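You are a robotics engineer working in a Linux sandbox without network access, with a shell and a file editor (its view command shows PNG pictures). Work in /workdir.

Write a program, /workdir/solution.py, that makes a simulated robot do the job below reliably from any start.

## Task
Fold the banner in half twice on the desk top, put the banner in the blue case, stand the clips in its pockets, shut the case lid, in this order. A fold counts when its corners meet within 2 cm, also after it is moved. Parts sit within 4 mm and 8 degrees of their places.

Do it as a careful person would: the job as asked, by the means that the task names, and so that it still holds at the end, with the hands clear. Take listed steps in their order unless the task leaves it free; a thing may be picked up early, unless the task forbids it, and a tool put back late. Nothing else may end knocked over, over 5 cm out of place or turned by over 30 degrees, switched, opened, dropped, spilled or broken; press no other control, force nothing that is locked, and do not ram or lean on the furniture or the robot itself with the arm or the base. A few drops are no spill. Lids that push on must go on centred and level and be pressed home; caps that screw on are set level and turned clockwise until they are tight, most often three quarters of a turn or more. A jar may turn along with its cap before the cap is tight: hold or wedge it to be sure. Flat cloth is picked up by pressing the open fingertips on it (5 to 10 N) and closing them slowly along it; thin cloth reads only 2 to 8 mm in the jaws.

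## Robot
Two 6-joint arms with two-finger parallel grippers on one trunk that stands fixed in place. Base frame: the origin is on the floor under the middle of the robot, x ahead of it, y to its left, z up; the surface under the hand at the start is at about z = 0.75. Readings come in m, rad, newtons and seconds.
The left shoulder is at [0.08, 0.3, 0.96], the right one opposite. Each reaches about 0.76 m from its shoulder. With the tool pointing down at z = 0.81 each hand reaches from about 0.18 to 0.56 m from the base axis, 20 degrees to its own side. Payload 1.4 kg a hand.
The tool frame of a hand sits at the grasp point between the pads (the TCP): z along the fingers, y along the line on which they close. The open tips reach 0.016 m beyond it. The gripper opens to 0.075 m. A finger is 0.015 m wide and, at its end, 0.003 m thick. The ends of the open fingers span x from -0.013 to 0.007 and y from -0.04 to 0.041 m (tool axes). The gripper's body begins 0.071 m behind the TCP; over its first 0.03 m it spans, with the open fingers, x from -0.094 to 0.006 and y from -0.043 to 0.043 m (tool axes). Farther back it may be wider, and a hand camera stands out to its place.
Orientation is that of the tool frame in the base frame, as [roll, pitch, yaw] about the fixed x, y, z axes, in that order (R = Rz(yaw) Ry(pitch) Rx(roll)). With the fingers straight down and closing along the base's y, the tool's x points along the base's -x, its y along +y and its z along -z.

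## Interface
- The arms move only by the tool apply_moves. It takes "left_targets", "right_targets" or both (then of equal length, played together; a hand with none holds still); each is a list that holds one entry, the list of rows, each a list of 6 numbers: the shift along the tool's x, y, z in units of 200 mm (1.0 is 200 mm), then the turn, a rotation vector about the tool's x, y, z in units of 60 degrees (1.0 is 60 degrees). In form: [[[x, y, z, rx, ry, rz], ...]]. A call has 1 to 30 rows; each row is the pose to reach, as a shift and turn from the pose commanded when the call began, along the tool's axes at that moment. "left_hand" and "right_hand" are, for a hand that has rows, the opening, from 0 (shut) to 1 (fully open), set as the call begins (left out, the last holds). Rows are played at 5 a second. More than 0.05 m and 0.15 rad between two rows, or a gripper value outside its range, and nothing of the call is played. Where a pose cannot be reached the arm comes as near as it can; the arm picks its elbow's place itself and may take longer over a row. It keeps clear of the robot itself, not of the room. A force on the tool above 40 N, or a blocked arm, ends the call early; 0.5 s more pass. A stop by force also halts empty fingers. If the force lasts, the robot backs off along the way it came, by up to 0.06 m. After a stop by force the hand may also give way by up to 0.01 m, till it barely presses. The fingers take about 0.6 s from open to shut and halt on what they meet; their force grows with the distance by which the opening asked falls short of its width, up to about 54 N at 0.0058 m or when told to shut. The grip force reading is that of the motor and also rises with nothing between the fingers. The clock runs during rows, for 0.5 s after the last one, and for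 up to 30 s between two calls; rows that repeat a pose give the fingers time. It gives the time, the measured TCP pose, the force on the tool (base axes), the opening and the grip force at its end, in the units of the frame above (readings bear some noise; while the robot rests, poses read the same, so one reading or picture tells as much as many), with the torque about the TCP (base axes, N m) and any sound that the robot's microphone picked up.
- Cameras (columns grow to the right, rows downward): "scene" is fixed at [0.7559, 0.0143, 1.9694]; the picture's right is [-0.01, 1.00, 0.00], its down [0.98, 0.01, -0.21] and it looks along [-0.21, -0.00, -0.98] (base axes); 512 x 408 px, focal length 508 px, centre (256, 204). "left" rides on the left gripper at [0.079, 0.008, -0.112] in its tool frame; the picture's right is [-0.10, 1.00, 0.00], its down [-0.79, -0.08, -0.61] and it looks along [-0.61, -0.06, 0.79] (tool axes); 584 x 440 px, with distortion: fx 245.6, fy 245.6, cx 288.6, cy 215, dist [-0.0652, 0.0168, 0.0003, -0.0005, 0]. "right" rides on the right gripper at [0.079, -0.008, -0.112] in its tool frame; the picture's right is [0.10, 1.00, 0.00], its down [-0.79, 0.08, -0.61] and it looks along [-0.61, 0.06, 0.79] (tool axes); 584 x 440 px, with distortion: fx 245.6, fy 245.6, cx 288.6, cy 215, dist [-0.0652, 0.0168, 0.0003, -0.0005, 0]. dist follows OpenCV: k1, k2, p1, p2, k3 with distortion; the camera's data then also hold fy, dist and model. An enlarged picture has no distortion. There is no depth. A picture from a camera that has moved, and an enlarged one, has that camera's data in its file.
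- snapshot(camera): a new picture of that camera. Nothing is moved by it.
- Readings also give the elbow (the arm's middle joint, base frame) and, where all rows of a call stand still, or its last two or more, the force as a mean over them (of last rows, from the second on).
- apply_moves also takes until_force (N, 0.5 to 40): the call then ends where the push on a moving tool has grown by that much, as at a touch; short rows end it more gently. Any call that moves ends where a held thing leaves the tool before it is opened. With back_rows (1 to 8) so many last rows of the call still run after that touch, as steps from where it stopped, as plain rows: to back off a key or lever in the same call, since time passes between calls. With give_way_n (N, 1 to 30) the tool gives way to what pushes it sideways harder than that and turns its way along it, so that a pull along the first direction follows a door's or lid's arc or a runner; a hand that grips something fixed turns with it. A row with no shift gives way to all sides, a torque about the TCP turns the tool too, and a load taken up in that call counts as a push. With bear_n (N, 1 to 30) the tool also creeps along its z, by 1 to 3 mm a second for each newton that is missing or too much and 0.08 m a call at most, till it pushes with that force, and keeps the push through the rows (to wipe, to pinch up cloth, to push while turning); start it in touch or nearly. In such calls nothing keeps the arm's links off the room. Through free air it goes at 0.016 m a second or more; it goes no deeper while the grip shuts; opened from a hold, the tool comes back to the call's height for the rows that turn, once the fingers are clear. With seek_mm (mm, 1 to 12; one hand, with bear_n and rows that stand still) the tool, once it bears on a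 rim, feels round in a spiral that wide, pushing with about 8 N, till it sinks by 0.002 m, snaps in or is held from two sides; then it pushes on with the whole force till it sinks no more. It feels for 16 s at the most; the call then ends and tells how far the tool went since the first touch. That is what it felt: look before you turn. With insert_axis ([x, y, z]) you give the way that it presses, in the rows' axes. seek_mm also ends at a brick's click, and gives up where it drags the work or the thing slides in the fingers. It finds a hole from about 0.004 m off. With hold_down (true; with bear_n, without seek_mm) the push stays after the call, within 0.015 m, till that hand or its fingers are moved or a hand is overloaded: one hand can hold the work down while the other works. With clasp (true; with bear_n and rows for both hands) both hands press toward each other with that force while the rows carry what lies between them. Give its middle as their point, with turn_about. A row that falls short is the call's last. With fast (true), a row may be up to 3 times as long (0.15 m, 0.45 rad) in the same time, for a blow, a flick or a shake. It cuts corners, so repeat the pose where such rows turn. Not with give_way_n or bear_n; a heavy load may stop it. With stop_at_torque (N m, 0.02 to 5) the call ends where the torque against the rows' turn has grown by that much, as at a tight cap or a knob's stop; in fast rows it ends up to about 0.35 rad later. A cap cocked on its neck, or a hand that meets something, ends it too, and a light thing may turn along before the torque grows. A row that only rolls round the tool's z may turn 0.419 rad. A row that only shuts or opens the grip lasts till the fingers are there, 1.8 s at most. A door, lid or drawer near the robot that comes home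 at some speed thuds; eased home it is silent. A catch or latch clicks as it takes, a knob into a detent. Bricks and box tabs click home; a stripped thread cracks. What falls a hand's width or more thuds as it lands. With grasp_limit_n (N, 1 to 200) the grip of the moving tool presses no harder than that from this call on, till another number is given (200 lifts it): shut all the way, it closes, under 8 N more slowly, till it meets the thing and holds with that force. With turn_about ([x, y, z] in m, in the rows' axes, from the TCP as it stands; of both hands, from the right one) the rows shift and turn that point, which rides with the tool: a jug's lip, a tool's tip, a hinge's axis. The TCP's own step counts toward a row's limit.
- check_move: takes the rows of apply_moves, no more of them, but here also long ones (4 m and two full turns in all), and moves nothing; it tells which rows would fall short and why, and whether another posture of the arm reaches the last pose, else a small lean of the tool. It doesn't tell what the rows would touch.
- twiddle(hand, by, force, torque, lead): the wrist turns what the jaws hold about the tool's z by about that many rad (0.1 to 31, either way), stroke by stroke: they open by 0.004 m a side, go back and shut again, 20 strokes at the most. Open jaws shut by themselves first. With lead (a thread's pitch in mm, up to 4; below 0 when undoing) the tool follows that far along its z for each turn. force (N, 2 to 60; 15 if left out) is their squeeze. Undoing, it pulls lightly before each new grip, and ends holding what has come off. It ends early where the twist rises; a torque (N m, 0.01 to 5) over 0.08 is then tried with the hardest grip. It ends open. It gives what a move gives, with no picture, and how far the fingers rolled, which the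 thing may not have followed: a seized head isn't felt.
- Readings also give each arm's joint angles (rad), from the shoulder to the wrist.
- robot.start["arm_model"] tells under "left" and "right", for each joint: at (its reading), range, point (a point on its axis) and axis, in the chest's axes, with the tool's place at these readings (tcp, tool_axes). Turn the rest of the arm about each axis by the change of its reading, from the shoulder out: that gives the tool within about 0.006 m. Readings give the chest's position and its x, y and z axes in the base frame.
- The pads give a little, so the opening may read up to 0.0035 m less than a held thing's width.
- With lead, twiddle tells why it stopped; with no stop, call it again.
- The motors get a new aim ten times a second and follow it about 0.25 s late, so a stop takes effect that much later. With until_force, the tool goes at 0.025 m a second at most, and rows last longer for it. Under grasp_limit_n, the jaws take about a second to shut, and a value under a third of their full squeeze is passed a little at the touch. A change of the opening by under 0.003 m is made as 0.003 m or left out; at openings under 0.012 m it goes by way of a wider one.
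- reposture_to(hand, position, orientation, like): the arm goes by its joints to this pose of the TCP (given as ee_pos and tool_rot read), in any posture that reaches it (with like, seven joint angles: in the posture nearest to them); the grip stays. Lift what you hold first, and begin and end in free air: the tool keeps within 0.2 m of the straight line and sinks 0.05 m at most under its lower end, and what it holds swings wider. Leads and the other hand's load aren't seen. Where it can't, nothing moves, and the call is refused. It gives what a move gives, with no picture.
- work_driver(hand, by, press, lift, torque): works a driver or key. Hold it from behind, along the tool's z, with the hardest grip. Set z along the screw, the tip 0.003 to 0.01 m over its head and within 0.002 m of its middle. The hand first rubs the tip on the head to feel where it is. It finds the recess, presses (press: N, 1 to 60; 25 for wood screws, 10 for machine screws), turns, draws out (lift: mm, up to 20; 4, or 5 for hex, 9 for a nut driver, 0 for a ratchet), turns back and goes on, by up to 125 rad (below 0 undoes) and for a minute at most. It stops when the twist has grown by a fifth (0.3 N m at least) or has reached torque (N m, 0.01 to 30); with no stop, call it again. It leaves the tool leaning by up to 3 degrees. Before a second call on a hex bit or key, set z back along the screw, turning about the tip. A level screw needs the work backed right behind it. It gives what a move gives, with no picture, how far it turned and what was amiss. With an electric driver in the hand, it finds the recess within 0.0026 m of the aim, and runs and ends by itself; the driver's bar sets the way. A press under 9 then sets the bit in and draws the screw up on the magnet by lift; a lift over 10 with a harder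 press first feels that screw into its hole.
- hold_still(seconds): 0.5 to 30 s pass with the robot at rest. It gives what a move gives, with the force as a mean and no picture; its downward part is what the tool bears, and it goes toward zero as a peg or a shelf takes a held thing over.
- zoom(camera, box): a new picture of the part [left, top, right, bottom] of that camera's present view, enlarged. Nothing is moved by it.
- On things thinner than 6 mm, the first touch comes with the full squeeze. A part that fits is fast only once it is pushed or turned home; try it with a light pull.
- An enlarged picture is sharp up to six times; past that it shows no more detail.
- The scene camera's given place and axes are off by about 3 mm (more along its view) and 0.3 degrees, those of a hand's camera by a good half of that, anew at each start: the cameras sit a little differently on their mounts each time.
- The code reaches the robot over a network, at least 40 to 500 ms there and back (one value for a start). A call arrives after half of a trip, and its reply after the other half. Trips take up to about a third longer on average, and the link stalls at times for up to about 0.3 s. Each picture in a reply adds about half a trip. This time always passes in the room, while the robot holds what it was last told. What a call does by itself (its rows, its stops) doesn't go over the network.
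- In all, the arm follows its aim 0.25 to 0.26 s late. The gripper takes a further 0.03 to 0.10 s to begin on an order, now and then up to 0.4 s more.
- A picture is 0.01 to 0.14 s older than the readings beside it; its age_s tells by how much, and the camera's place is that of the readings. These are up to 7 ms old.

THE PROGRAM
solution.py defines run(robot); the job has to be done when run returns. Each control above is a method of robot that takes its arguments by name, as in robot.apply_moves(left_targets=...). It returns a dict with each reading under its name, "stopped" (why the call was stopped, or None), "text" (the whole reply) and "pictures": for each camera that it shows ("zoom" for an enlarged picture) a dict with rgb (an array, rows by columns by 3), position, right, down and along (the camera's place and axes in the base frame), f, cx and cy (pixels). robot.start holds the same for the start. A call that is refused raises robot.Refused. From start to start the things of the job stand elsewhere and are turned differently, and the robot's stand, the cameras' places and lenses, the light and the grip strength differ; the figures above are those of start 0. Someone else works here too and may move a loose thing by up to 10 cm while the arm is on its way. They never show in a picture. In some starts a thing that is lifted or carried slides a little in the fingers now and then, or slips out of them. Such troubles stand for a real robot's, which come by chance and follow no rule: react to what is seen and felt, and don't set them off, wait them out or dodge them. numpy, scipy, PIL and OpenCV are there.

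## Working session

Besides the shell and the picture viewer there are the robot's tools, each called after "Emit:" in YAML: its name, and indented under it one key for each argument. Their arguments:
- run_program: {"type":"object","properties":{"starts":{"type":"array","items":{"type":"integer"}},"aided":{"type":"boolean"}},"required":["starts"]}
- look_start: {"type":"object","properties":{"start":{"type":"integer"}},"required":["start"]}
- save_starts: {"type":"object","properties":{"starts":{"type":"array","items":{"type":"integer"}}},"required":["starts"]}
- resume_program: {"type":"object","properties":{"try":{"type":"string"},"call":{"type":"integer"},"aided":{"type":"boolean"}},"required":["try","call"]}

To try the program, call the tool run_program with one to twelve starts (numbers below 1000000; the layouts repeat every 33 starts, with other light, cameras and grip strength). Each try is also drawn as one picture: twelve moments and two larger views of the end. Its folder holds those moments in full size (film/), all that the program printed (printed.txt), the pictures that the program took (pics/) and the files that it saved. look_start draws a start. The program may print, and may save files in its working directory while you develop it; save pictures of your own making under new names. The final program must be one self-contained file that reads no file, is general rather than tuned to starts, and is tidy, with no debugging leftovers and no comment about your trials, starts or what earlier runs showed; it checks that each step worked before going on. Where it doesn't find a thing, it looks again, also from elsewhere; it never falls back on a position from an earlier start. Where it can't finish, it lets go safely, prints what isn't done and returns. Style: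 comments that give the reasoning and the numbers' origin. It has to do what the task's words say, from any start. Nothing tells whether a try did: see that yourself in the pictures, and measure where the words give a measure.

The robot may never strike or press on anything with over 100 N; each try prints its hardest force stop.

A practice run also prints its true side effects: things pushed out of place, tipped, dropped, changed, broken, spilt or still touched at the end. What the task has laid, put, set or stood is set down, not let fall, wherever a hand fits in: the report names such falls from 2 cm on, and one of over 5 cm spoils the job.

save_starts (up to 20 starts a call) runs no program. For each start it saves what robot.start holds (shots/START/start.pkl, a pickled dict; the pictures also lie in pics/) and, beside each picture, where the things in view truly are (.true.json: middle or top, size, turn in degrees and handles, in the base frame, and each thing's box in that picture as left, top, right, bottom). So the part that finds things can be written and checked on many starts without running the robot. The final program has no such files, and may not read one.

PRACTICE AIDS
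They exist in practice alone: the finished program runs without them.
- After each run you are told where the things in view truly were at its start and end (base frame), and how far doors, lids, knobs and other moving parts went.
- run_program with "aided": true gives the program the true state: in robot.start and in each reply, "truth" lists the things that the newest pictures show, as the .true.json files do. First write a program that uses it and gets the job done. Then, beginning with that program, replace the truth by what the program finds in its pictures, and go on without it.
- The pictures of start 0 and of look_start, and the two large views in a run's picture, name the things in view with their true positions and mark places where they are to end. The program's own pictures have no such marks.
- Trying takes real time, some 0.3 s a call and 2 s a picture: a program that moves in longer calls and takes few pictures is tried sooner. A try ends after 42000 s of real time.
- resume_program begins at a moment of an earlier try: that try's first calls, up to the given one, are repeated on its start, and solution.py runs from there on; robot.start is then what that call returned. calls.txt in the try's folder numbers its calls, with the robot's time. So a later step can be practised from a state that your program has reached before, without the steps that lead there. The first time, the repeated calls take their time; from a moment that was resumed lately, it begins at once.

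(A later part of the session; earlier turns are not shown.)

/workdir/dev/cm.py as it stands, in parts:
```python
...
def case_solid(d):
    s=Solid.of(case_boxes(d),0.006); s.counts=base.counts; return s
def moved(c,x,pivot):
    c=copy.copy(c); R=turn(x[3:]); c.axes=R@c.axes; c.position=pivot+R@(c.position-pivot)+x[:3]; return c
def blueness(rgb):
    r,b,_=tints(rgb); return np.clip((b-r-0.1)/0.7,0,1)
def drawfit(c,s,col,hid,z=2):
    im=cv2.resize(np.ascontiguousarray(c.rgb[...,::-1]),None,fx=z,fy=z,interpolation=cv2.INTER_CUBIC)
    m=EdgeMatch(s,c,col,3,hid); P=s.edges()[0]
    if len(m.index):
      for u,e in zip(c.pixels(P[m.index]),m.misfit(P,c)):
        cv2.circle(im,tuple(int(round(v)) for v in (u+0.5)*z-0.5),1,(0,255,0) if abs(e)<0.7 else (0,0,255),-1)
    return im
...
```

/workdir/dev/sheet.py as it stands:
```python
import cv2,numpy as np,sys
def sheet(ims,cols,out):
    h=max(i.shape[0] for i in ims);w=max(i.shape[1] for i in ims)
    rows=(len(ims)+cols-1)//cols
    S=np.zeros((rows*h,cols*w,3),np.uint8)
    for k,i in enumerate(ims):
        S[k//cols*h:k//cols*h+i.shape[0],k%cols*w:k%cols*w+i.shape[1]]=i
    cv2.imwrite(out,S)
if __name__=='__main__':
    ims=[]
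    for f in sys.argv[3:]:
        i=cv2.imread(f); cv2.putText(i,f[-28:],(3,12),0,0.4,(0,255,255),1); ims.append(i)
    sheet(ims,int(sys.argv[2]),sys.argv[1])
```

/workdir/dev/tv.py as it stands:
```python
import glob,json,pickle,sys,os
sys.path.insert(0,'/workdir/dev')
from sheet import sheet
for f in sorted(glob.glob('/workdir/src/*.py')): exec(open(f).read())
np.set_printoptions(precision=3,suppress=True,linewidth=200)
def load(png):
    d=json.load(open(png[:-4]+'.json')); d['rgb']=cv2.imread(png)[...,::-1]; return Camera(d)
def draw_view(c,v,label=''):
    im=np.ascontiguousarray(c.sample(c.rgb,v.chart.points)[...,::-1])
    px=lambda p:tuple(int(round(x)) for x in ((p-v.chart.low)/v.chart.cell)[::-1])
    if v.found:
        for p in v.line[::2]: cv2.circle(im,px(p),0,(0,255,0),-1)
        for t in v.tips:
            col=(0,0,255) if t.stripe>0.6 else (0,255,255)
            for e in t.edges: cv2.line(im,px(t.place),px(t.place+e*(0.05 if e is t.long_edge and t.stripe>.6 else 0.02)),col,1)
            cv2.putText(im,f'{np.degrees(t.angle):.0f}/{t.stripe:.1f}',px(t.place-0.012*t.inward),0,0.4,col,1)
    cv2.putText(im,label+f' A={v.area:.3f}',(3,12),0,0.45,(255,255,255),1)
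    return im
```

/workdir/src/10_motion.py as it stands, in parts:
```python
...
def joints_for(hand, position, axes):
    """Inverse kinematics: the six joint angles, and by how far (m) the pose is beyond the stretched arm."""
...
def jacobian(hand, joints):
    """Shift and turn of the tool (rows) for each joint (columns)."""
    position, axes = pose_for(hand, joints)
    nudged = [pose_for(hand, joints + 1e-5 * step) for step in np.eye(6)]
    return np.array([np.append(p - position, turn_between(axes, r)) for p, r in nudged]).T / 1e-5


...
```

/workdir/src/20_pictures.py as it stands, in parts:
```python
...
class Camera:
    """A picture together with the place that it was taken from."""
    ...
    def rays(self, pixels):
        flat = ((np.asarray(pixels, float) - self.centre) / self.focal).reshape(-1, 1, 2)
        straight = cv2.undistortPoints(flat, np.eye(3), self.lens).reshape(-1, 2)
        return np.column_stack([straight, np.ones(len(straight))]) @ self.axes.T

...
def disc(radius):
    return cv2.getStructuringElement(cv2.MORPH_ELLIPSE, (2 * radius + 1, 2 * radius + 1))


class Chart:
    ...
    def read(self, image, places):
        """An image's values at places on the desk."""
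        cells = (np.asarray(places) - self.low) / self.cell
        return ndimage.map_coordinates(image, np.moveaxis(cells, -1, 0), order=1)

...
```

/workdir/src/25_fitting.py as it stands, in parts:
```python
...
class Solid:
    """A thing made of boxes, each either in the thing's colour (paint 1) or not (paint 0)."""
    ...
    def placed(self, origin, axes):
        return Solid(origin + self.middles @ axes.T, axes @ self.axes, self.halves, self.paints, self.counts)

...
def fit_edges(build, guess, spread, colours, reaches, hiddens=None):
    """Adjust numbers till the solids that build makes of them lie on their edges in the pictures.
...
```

View /workdir/v/a.png

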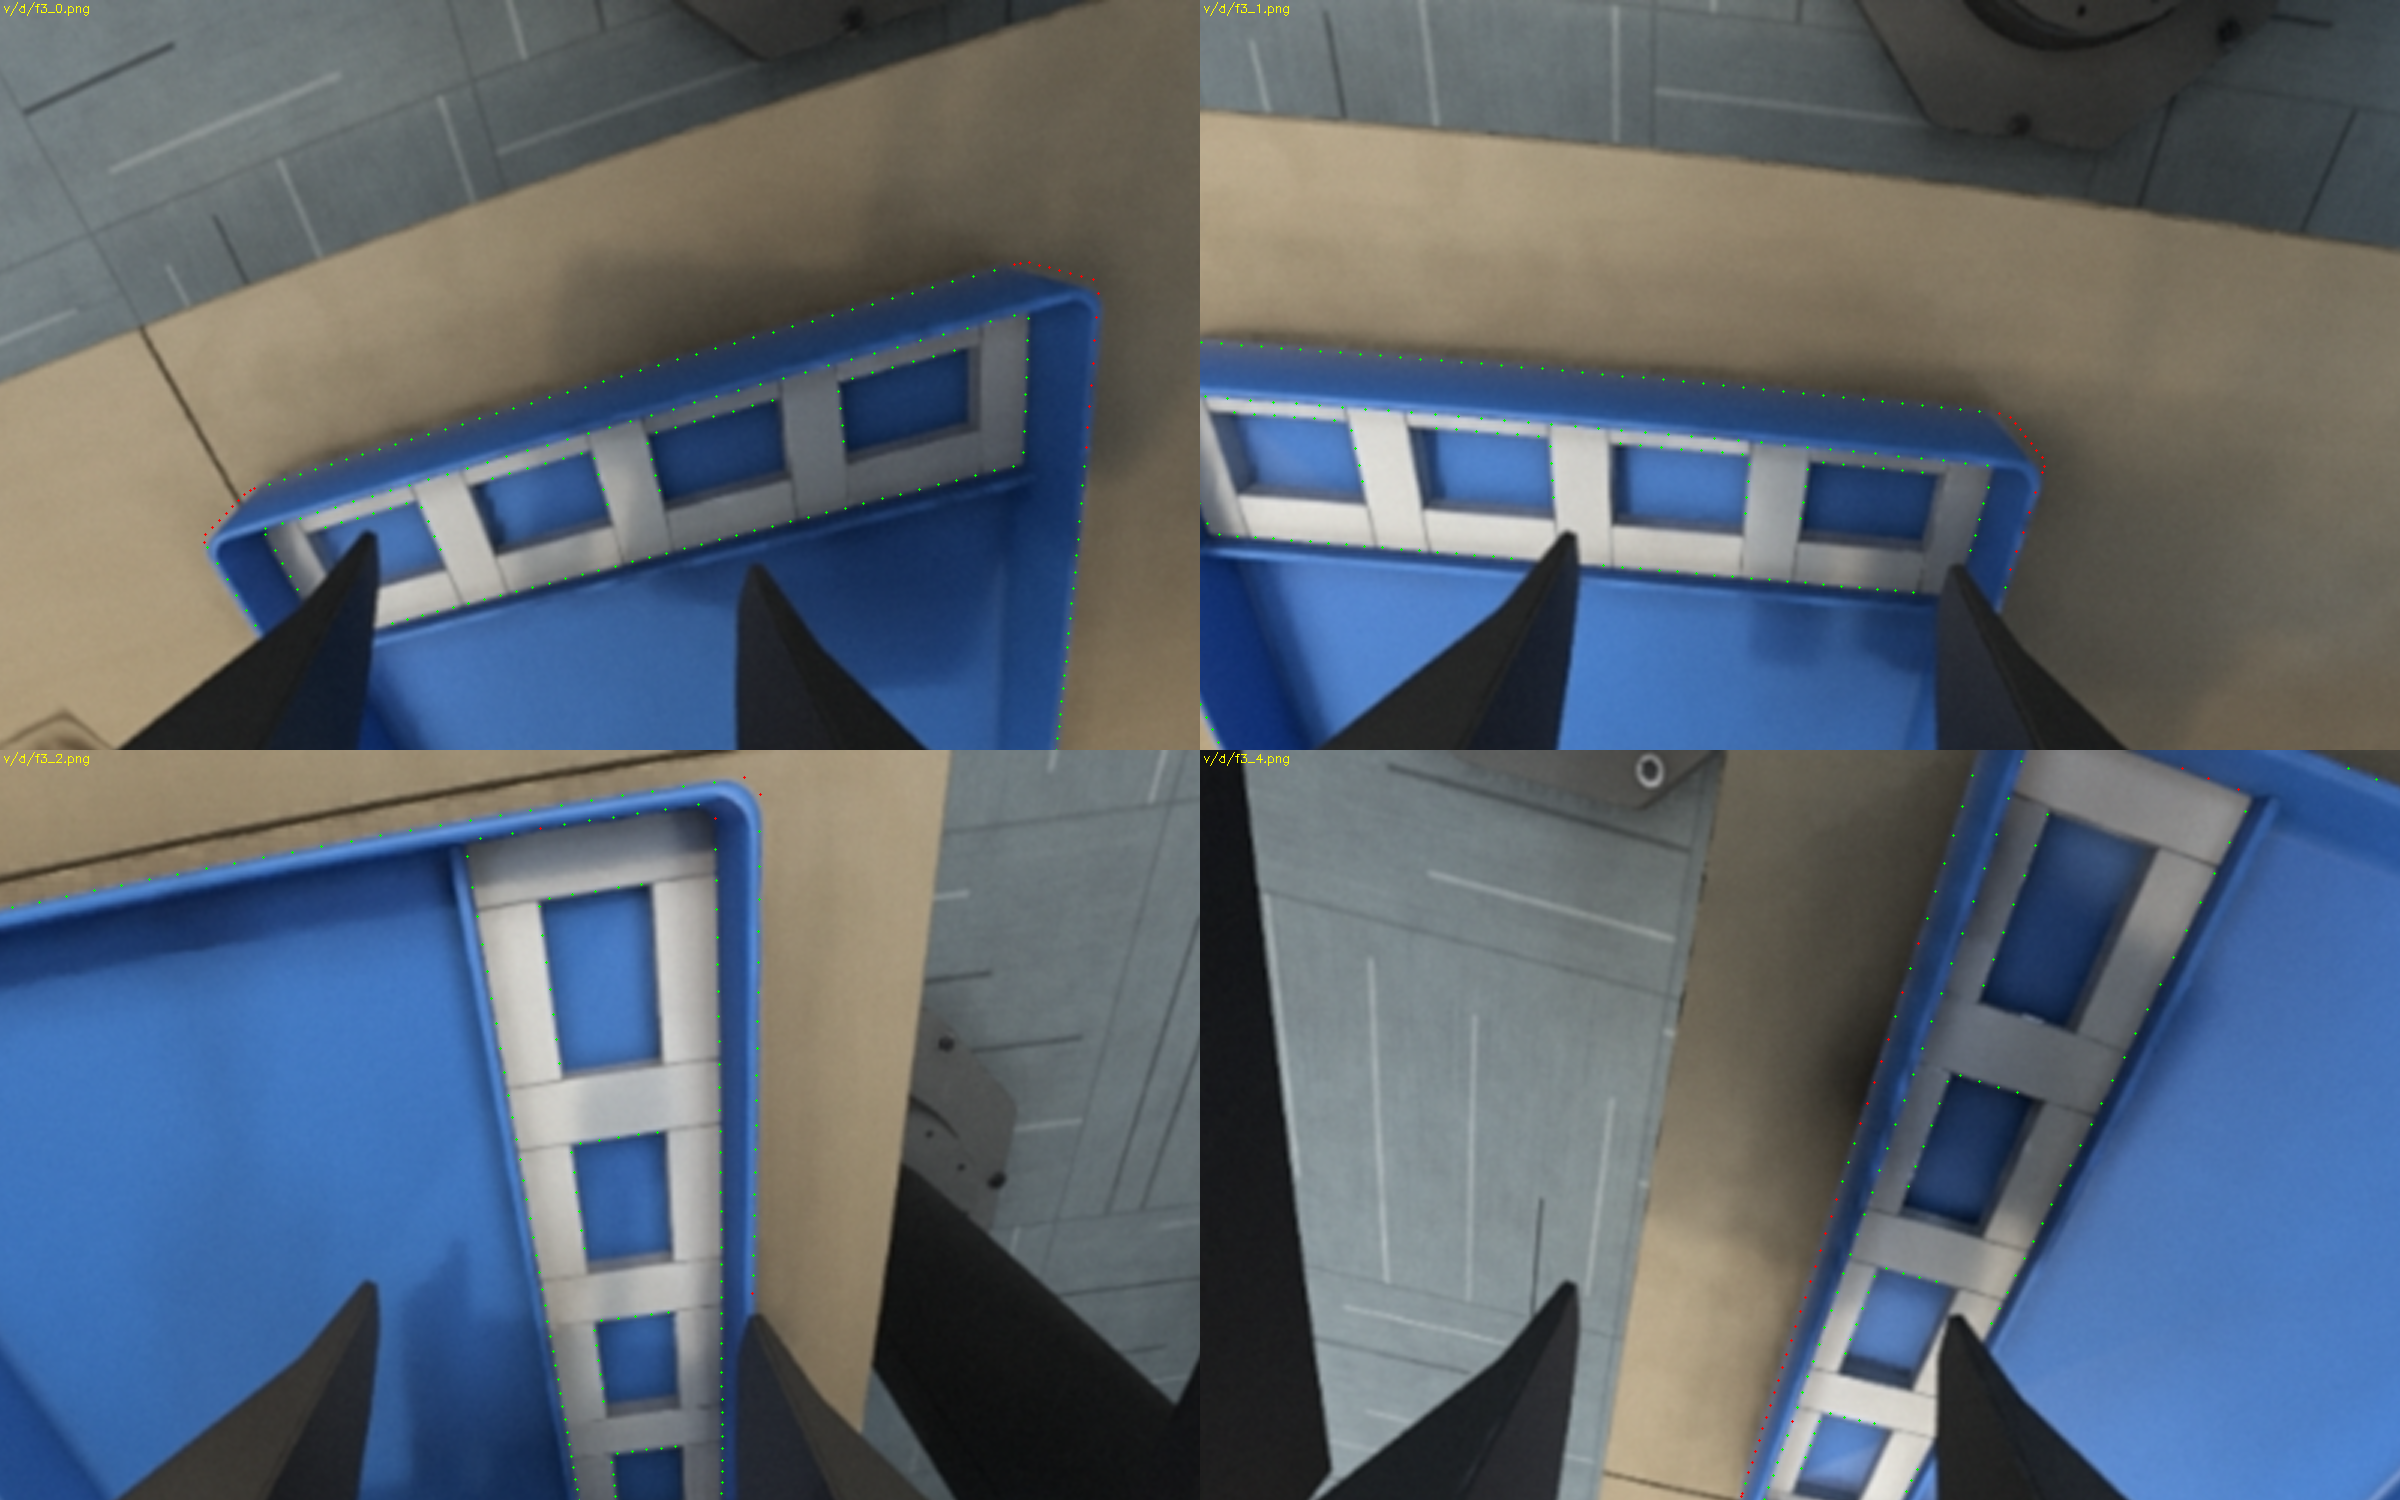

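```bash
cd /workdir && cat > dev/cm2.py <<'E'
src=open('dev/cm.py').read().split("if __name__")[0]; exec(src)
def case_boxes(d):
    pitch=0.06; pf=0.004
    z0,fz,px,pw,pl,dv,dz,I,W,H,Ix,Wx=d
    B=[([-Wx,-W+.006,z0],[-Ix,W-.006,H],1),([Ix,-W+.006,z0],[Wx,W-.006,H],1),([-Wx+.006,-W,z0],[Wx-.006,-I,H],1),([-Wx+.006,I,z0],[Wx-.006,W,H],1),([-Ix,-I,0.002],[Ix,I,pf],1)]
    B.append(([dv,-I,0.003],[-0.0625,I,dz],1))
    B.append(([-Ix,-I,pf],[px-pw/2,I,fz],0)); B.append(([px+pw/2,-I,pf],[dv,I,fz],0))
    e=[-I]+[ (k-1.5)*pitch+s*pl/2 for k in range(4) for s in(-1,1)]+[I]
    for k in range(5): B.append(([px-pw/2,e[2*k],pf],[px+pw/2,e[2*k+1],fz],0))
    return B
names='z0 fz px pw pl dv dz I W H Ix Wx'.split()
D0=np.array([0.003,0.012,-0.0963,0.028,0.043,-0.0676,0.018,0.125,0.128,0.041,.125,.128])
base=Solid.of(case_boxes(D0),0.006); n=len(D0)
if __name__=='__main__':
  for s in(3,9):
    D=[d for d in pickle.load(open(f'runs/008_start{s}/D.pkl','rb')) if d['pics']]
    org=np.array([0.435,-0.315,0.75]); cams=[Camera(d['pics']['right']) for d in D]; tcp=[np.array(d['s']['right_ee_pos']) for d in D]
    cols=[blueness(c.rgb) for c in cams]
    dark=np.max([c.rgb.max(-1) for c in cams],0)<105
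    hid=cv2.dilate(cv2.morphologyEx(dark.astype(np.uint8),cv2.MORPH_OPEN,disc(1)),disc(4))>0
    X=np.load(f'v/X2{s}.npy')+[0,0,-0.003,0,0,0]
    def build(v):
        sol=case_solid(v[:n]).placed(org,np.eye(3))
        return [(sol,moved(c,v[n+6*i:n+6+6*i],t)) for i,(c,t) in enumerate(zip(cams,tcp))]
    v,f=fit_edges(build,np.r_[D0,np.concatenate(X)],[.004]*n+([.008]*3+[.06]*3)*10,cols,[6,4,3,3,3],[hid]*10)
    print('dims',dict(zip(names,(v[:n]*1000).round(1).tolist())),f)
    X=v[n:].reshape(-1,6); print(np.c_[X[:,:3]*1000,np.degrees(X[:,3:])].round(2)); np.save(f'v/X3{s}.npy',X)
    for i,((sol,c),col) in enumerate(zip(build(v),cols)): cv2.imwrite(f'v/d/f{s}_{i}.png',drawfit(c,sol,col,hid,3)[:750,300:1500])
E
time python3 dev/cm2.py
```

```text
dims {'z0': -2.6, 'fz': 4.1, 'px': -96.4, 'pw': 27.3, 'pl': 42.2, 'dv': -67.6, 'dz': 18.0, 'I': 125.0, 'W': 128.1, 'H': 33.0, 'Ix': 125.1, 'Wx': 128.1} 0.8559575939156487
[[-1.3   3.35 -7.29  0.31  2.39  0.17]
 [-1.7  -2.28 -7.23 -0.54  2.22 -0.24]
 [-0.47 -0.54 -9.62  0.55  2.33  0.23]
 [-0.16 -2.78 -8.53 -0.53  2.58  0.07]
 [ 0.57  4.03 -7.87  0.82  2.49  0.27]
 [-1.19 -1.79 -7.65 -0.09  2.34 -0.18]
 [-0.54  0.02 -7.67  0.12  2.63  0.3 ]
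 [ 0.57  4.5  -8.95  1.27  2.13  0.17]
 [-1.29 -2.16 -7.06 -0.58  2.06  0.24]
 [ 0.47 -6.41 -9.12 -0.94  2.23 -0.13]]
dims {'z0': -4.1, 'fz': 4.0, 'px': -96.3, 'pw': 27.5, 'pl': 42.4, 'dv': -67.5, 'dz': 18.0, 'I': 124.9, 'W': 128.1, 'H': 32.8, 'Ix': 124.9, 'Wx': 128.1} 0.8550302487116289
[[-2.01  1.14 -5.07  0.63 -1.88 -0.17]
 [-2.31  0.08 -5.82  1.06 -1.57 -0.59]
 [ 0.97 -1.41 -5.48  1.2  -1.53 -0.19]
 [-0.95  1.13 -3.98  1.38 -0.77 -0.23]
 [-0.18  2.33 -3.36  0.71 -1.69 -0.07]
 [-1.13 -2.15 -6.17  1.22 -1.71 -0.52]
 [-0.95  1.98 -3.33  1.23 -1.18 -0.15]
 [-0.53 -1.66 -5.78  0.65 -1.95 -0.23]
 [-2.94  0.47 -5.95  1.34 -1.47 -0.12]
 [ 0.12 -0.54 -6.8   1.57 -0.9  -0.5 ]]
real	0m13.707s
user	0m21.470s
sys	0m0.087s
```

```bash
cd /workdir && cat > dev/am.py <<'E'
exec(open('dev/tv.py').read())
for s in(3,9):
    D=[d for d in pickle.load(open(f'runs/008_start{s}/D.pkl','rb')) if d['pics']]
    X=np.load(f'v/X3{s}.npy')+[0,0,0.011,0,0,0]; h='right'
    Q=[];S=[];prev=None
    for d,x in zip(D,X):
        R=Rotation.from_euler('xyz',d['s'][h+'_tool_rot']).as_matrix(); q=joints_for(h,np.array(d['s'][h+'_ee_pos']),R)[0]; qc=joints_for(h,*d['aim'][h])[0]
        dq=np.linalg.solve(jacobian(h,q),x)
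        print(s,'q',q.round(2),'cmd-q',np.degrees(qc-q).round(1),'dq',np.degrees(dq).round(2))
        Q.append((q,R,qc-q))
    W=np.array([1e3]*3+[250]*3)
    for mode in('off','off+back'):
        A=[];b=[]
        for (q,R,e),x in zip(Q,X):
            J=jacobian(h,q); M=np.zeros((6,6)); M[:3,:3]=R; M[3:,3:]=R
            A.append(W[:,None]*np.hstack([J,M]+([J*np.sign(e)] if mode!='off' else []))); b.append(W*x)
        A=np.vstack(A);b=np.concatenate(b); n=A.shape[1]
        pr=np.diag(1/np.r_[[.04]*6,[.002]*3,[.004]*3,[.01]*6][:n])
        c=np.linalg.lstsq(np.vstack([A,pr]),np.r_[b,np.zeros(n)],rcond=None)[0]
        r=(b-A@c).reshape(-1,6)/W
        print(mode,'off',np.degrees(c[:6]).round(2),'mount',(c[6:9]*1e3).round(1),np.degrees(c[9:12]).round(2),'back',np.degrees(c[12:]).round(2),'rms mm',(r[:,:3].std(0)*1e3).round(1),'deg',np.degrees(r[:,3:].std(0)).round(2))
E
python3 dev/am.py
```

```text
3 q [-0.15  0.21  2.03  0.92 -0.01  0.24] cmd-q [-0.3 -1.2  0.7 -0.5  0.5  0.6] dq [ 0.65  1.52 -2.33  3.23 -0.06  0.48]
3 q [ 0.14  0.23  2.06  0.84 -0.    0.14] cmd-q [ 0.   0.6  0.3 -0.6  0.1 -0.8] dq [-0.29  1.27 -2.16  3.17 -0.22 -0.06]
3 q [-0.05  0.25  2.04  0.85 -0.   -1.39] cmd-q [-0.2 -0.3 -0.3  0.4  0.2 -0.5] dq [-0.33  1.69 -2.54  3.2   0.43 -0.56]
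3 q [0.16 0.13 2.18 0.85 0.   1.07] cmd-q [ 0.5 -1.1  0.8 -0.6 -0.1  0.7] dq [-0.49  1.98 -2.65  3.3  -0.13 -0.55]
3 q [-0.21  0.02  2.31  0.83 -0.    1.21] cmd-q [-0.3 -0.9  0.5 -0.3  0.3  0.5] dq [ 0.79  2.07 -2.66  3.2   0.27  0.52]
3 q [ 0.05  0.33  1.91  0.89 -0.   -0.7 ] cmd-q [ 0.   1.2 -1.2  0.8  0.1 -1.1] dq [-0.32  1.52 -2.62  3.44  0.03 -0.14]
3 q [0.02 0.12 2.25 0.79 0.   1.16] cmd-q [ 0.1 -1.   0.8 -0.7 -0.1  0.7] dq [-0.08  1.89 -2.77  3.51  0.17 -0.38]
3 q [-0.33  0.22  2.03  0.88 -0.01 -0.6 ] cmd-q [-0.2  1.  -1.2  0.7  0.3 -0.6] dq [ 0.57  1.76 -2.43  3.1   0.51  0.41]
3 q [0.24 0.42 1.84 0.87 0.01 0.04] cmd-q [ 0.1  0.8 -0.6  0.2 -0.4  0.6] dq [-0.23  1.19 -2.37  3.32 -0.07 -0.47]
3 q [ 0.36  0.28  1.95  0.92  0.01 -1.09] cmd-q [ 0.2 -1.4  0.8  0.3 -0.5 -0.9] dq [-1.05  1.61 -2.34  3.15 -0.1  -0.93]
off off [-0.21  1.73 -2.71  3.43  0.18 -0.29] mount [1.  0.3 0.4] [ 0.14 -0.08 -0.01] back [] rms mm [0.7 2.9 0.9] deg [0.22 0.1  0.19]
off+back off [-0.14  1.81 -2.7   3.26  0.11 -0.28] mount [ 1.5  0.6 -0.2] [ 0.1  -0.   -0.01] back [-0.3  -0.09  0.05  0.01  0.2  -0.11] rms mm [0.6 1.5 0.8] deg [0.23 0.08 0.23]
9 q [-0.15  0.21  2.03  0.92 -0.01  0.24] cmd-q [-0.3 -1.2  0.7 -0.5  0.5  0.4] dq [-0.37 -2.61  1.43 -0.59  0.91 -0.22]
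9 q [ 0.14  0.23  2.06  0.84 -0.01  0.14] cmd-q [ 0.2  0.8  0.6 -0.8  0.3 -0.5] dq [-0.46 -2.54  1.61 -0.77  0.84  0.14]
9 q [-0.05  0.26  2.04  0.85 -0.01 -1.39] cmd-q [-0.  -0.3 -0.4  0.6  0.4 -0.5] dq [-0.94 -1.68  0.45 -0.25  1.28 -0.76]
9 q [ 0.16  0.13  2.19  0.84 -0.    1.07] cmd-q [ 0.3 -0.8  0.4 -0.2  0.   0.6] dq [-0.51 -1.76  0.32  0.47  1.24 -0.3 ]
9 q [-0.22  0.02  2.31  0.83 -0.01  1.21] cmd-q [-0.2 -1.1  0.8 -0.5  0.4  0.7] dq [-0.2  -2.4   0.53  0.37  1.05 -0.14]
9 q [ 0.05  0.34  1.89  0.9  -0.   -0.7 ] cmd-q [ 0.1  0.6 -0.4 -0.   0.2 -0.8] dq [-0.96 -2.24  1.51 -1.04  1.13 -0.43]
9 q [ 0.02  0.13  2.25  0.78 -0.    1.16] cmd-q [-0.  -1.4  0.9 -0.3  0.1  0.6] dq [-0.33 -2.16  0.54  0.4   1.2  -0.21]
9 q [-0.33  0.22  2.04  0.87 -0.01 -0.6 ] cmd-q [-0.1  1.  -1.6  0.9  0.6 -0.6] dq [-1.03 -2.    0.81 -0.45  1.25 -0.79]
9 q [0.25 0.42 1.85 0.86 0.   0.04] cmd-q [-0.3  0.8 -1.4  0.7 -0.   0.4] dq [-0.26 -2.57  2.21 -1.38  0.93 -0.14]
9 q [ 0.36  0.27  1.96  0.92 -0.   -1.09] cmd-q [-0.  -1.1  0.5  0.3  0.  -0.9] dq [-0.72 -1.61  0.74 -0.52  1.15 -0.23]
off off [-0.56 -1.48  0.95 -0.87  1.22 -0.29] mount [ 1.9 -0.8 -2.9] [ 0.17 -0.13  0.  ] back [] rms mm [0.7 0.7 1.2] deg [0.12 0.21 0.18]
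off+back off [-0.59 -1.49  0.89 -0.8   1.27 -0.29] mount [ 1.9 -0.8 -2.6] [ 0.19 -0.14  0.01] back [-0.09  0.03 -0.02  0.   -0.04 -0.11] rms mm [0.7 0.7 1.1] deg [0.12 0.23 0.09]
```

```bash
cd /workdir
grep -h "left the tool" runs/009_start15/calls.txt runs/009_start2/calls.txt runs/009_start15/printed.txt | cut -c1-600 | head -3; grep -h -A3 "bear" runs/008_start3/log.txt | cut -c1-400 | head; head -c 1500 runs/009_start15/calls.txt
python3 - <<'E'
exec(open('/workdir/dev/tv.py').read())
D=[d for d in pickle.load(open(f'runs/008_start3/D.pkl','rb')) if d['pics']]
c=Camera(D[1]['pics']['right']); S=D[1]['s']; p=np.array(S['right_ee_pos']); R=Rotation.from_euler('xyz',S['right_tool_rot']).as_matrix()
def at_z(u,z):
    r=R.T@c.rays([u])[0]; o=R.T@(c.position-p); return o+r*(z-o[2])/r[2]
for u,z in (((223,178),.016),((352,189),.016),((452,298),-.065),((101,301),-.065),((375,225),-.02),((195,220),-.02),((348,300),-.065),((208,296),-.065),((280,298),-.065),((403,375),-.09),((148,370),-.09)): print(u,z,at_z(u,z))
E
```

```text
1 1.6 s apply_moves
2 3.8 s apply_moves
3 5.1 s apply_moves
4 7.6 s apply_moves
5 8.5 s apply_moves
6 9.6 s apply_moves
7 15.3 s apply_moves
8 15.5 s zoom
9 18.6 s apply_moves
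10 19.9 s apply_moves
11 22.2 s apply_moves
12 23.1 s apply_moves
13 24.2 s apply_moves
14 26.6 s apply_moves
15 27.7 s apply_moves
16 28.6 s apply_moves
17 29.6 s apply_moves
18 29.8 s zoom
19 32.7 s apply_moves
20 34.7 s apply_moves
21 37.3 s apply_moves
22 37.5 s zoom
(223, 178) 0.016 [ 0.004 -0.039  0.016]
(352, 189) 0.016 [0.004 0.039 0.016]
(452, 298) -0.065 [ 0.012  0.056 -0.065]
(101, 301) -0.065 [-0.002 -0.066 -0.065]
(375, 225) -0.02 [ 0.006  0.043 -0.02 ]
(195, 220) -0.02 [ 0.    -0.045 -0.02 ]
(348, 300) -0.065 [ 0.008  0.02  -0.065]
(208, 296) -0.065 [ 0.006 -0.027 -0.065]
(280, 298) -0.065 [ 0.007 -0.003 -0.065]
(403, 375) -0.09 [ 0.014  0.028 -0.09 ]
(148, 370) -0.09 [ 0.011 -0.035 -0.09 ]
```

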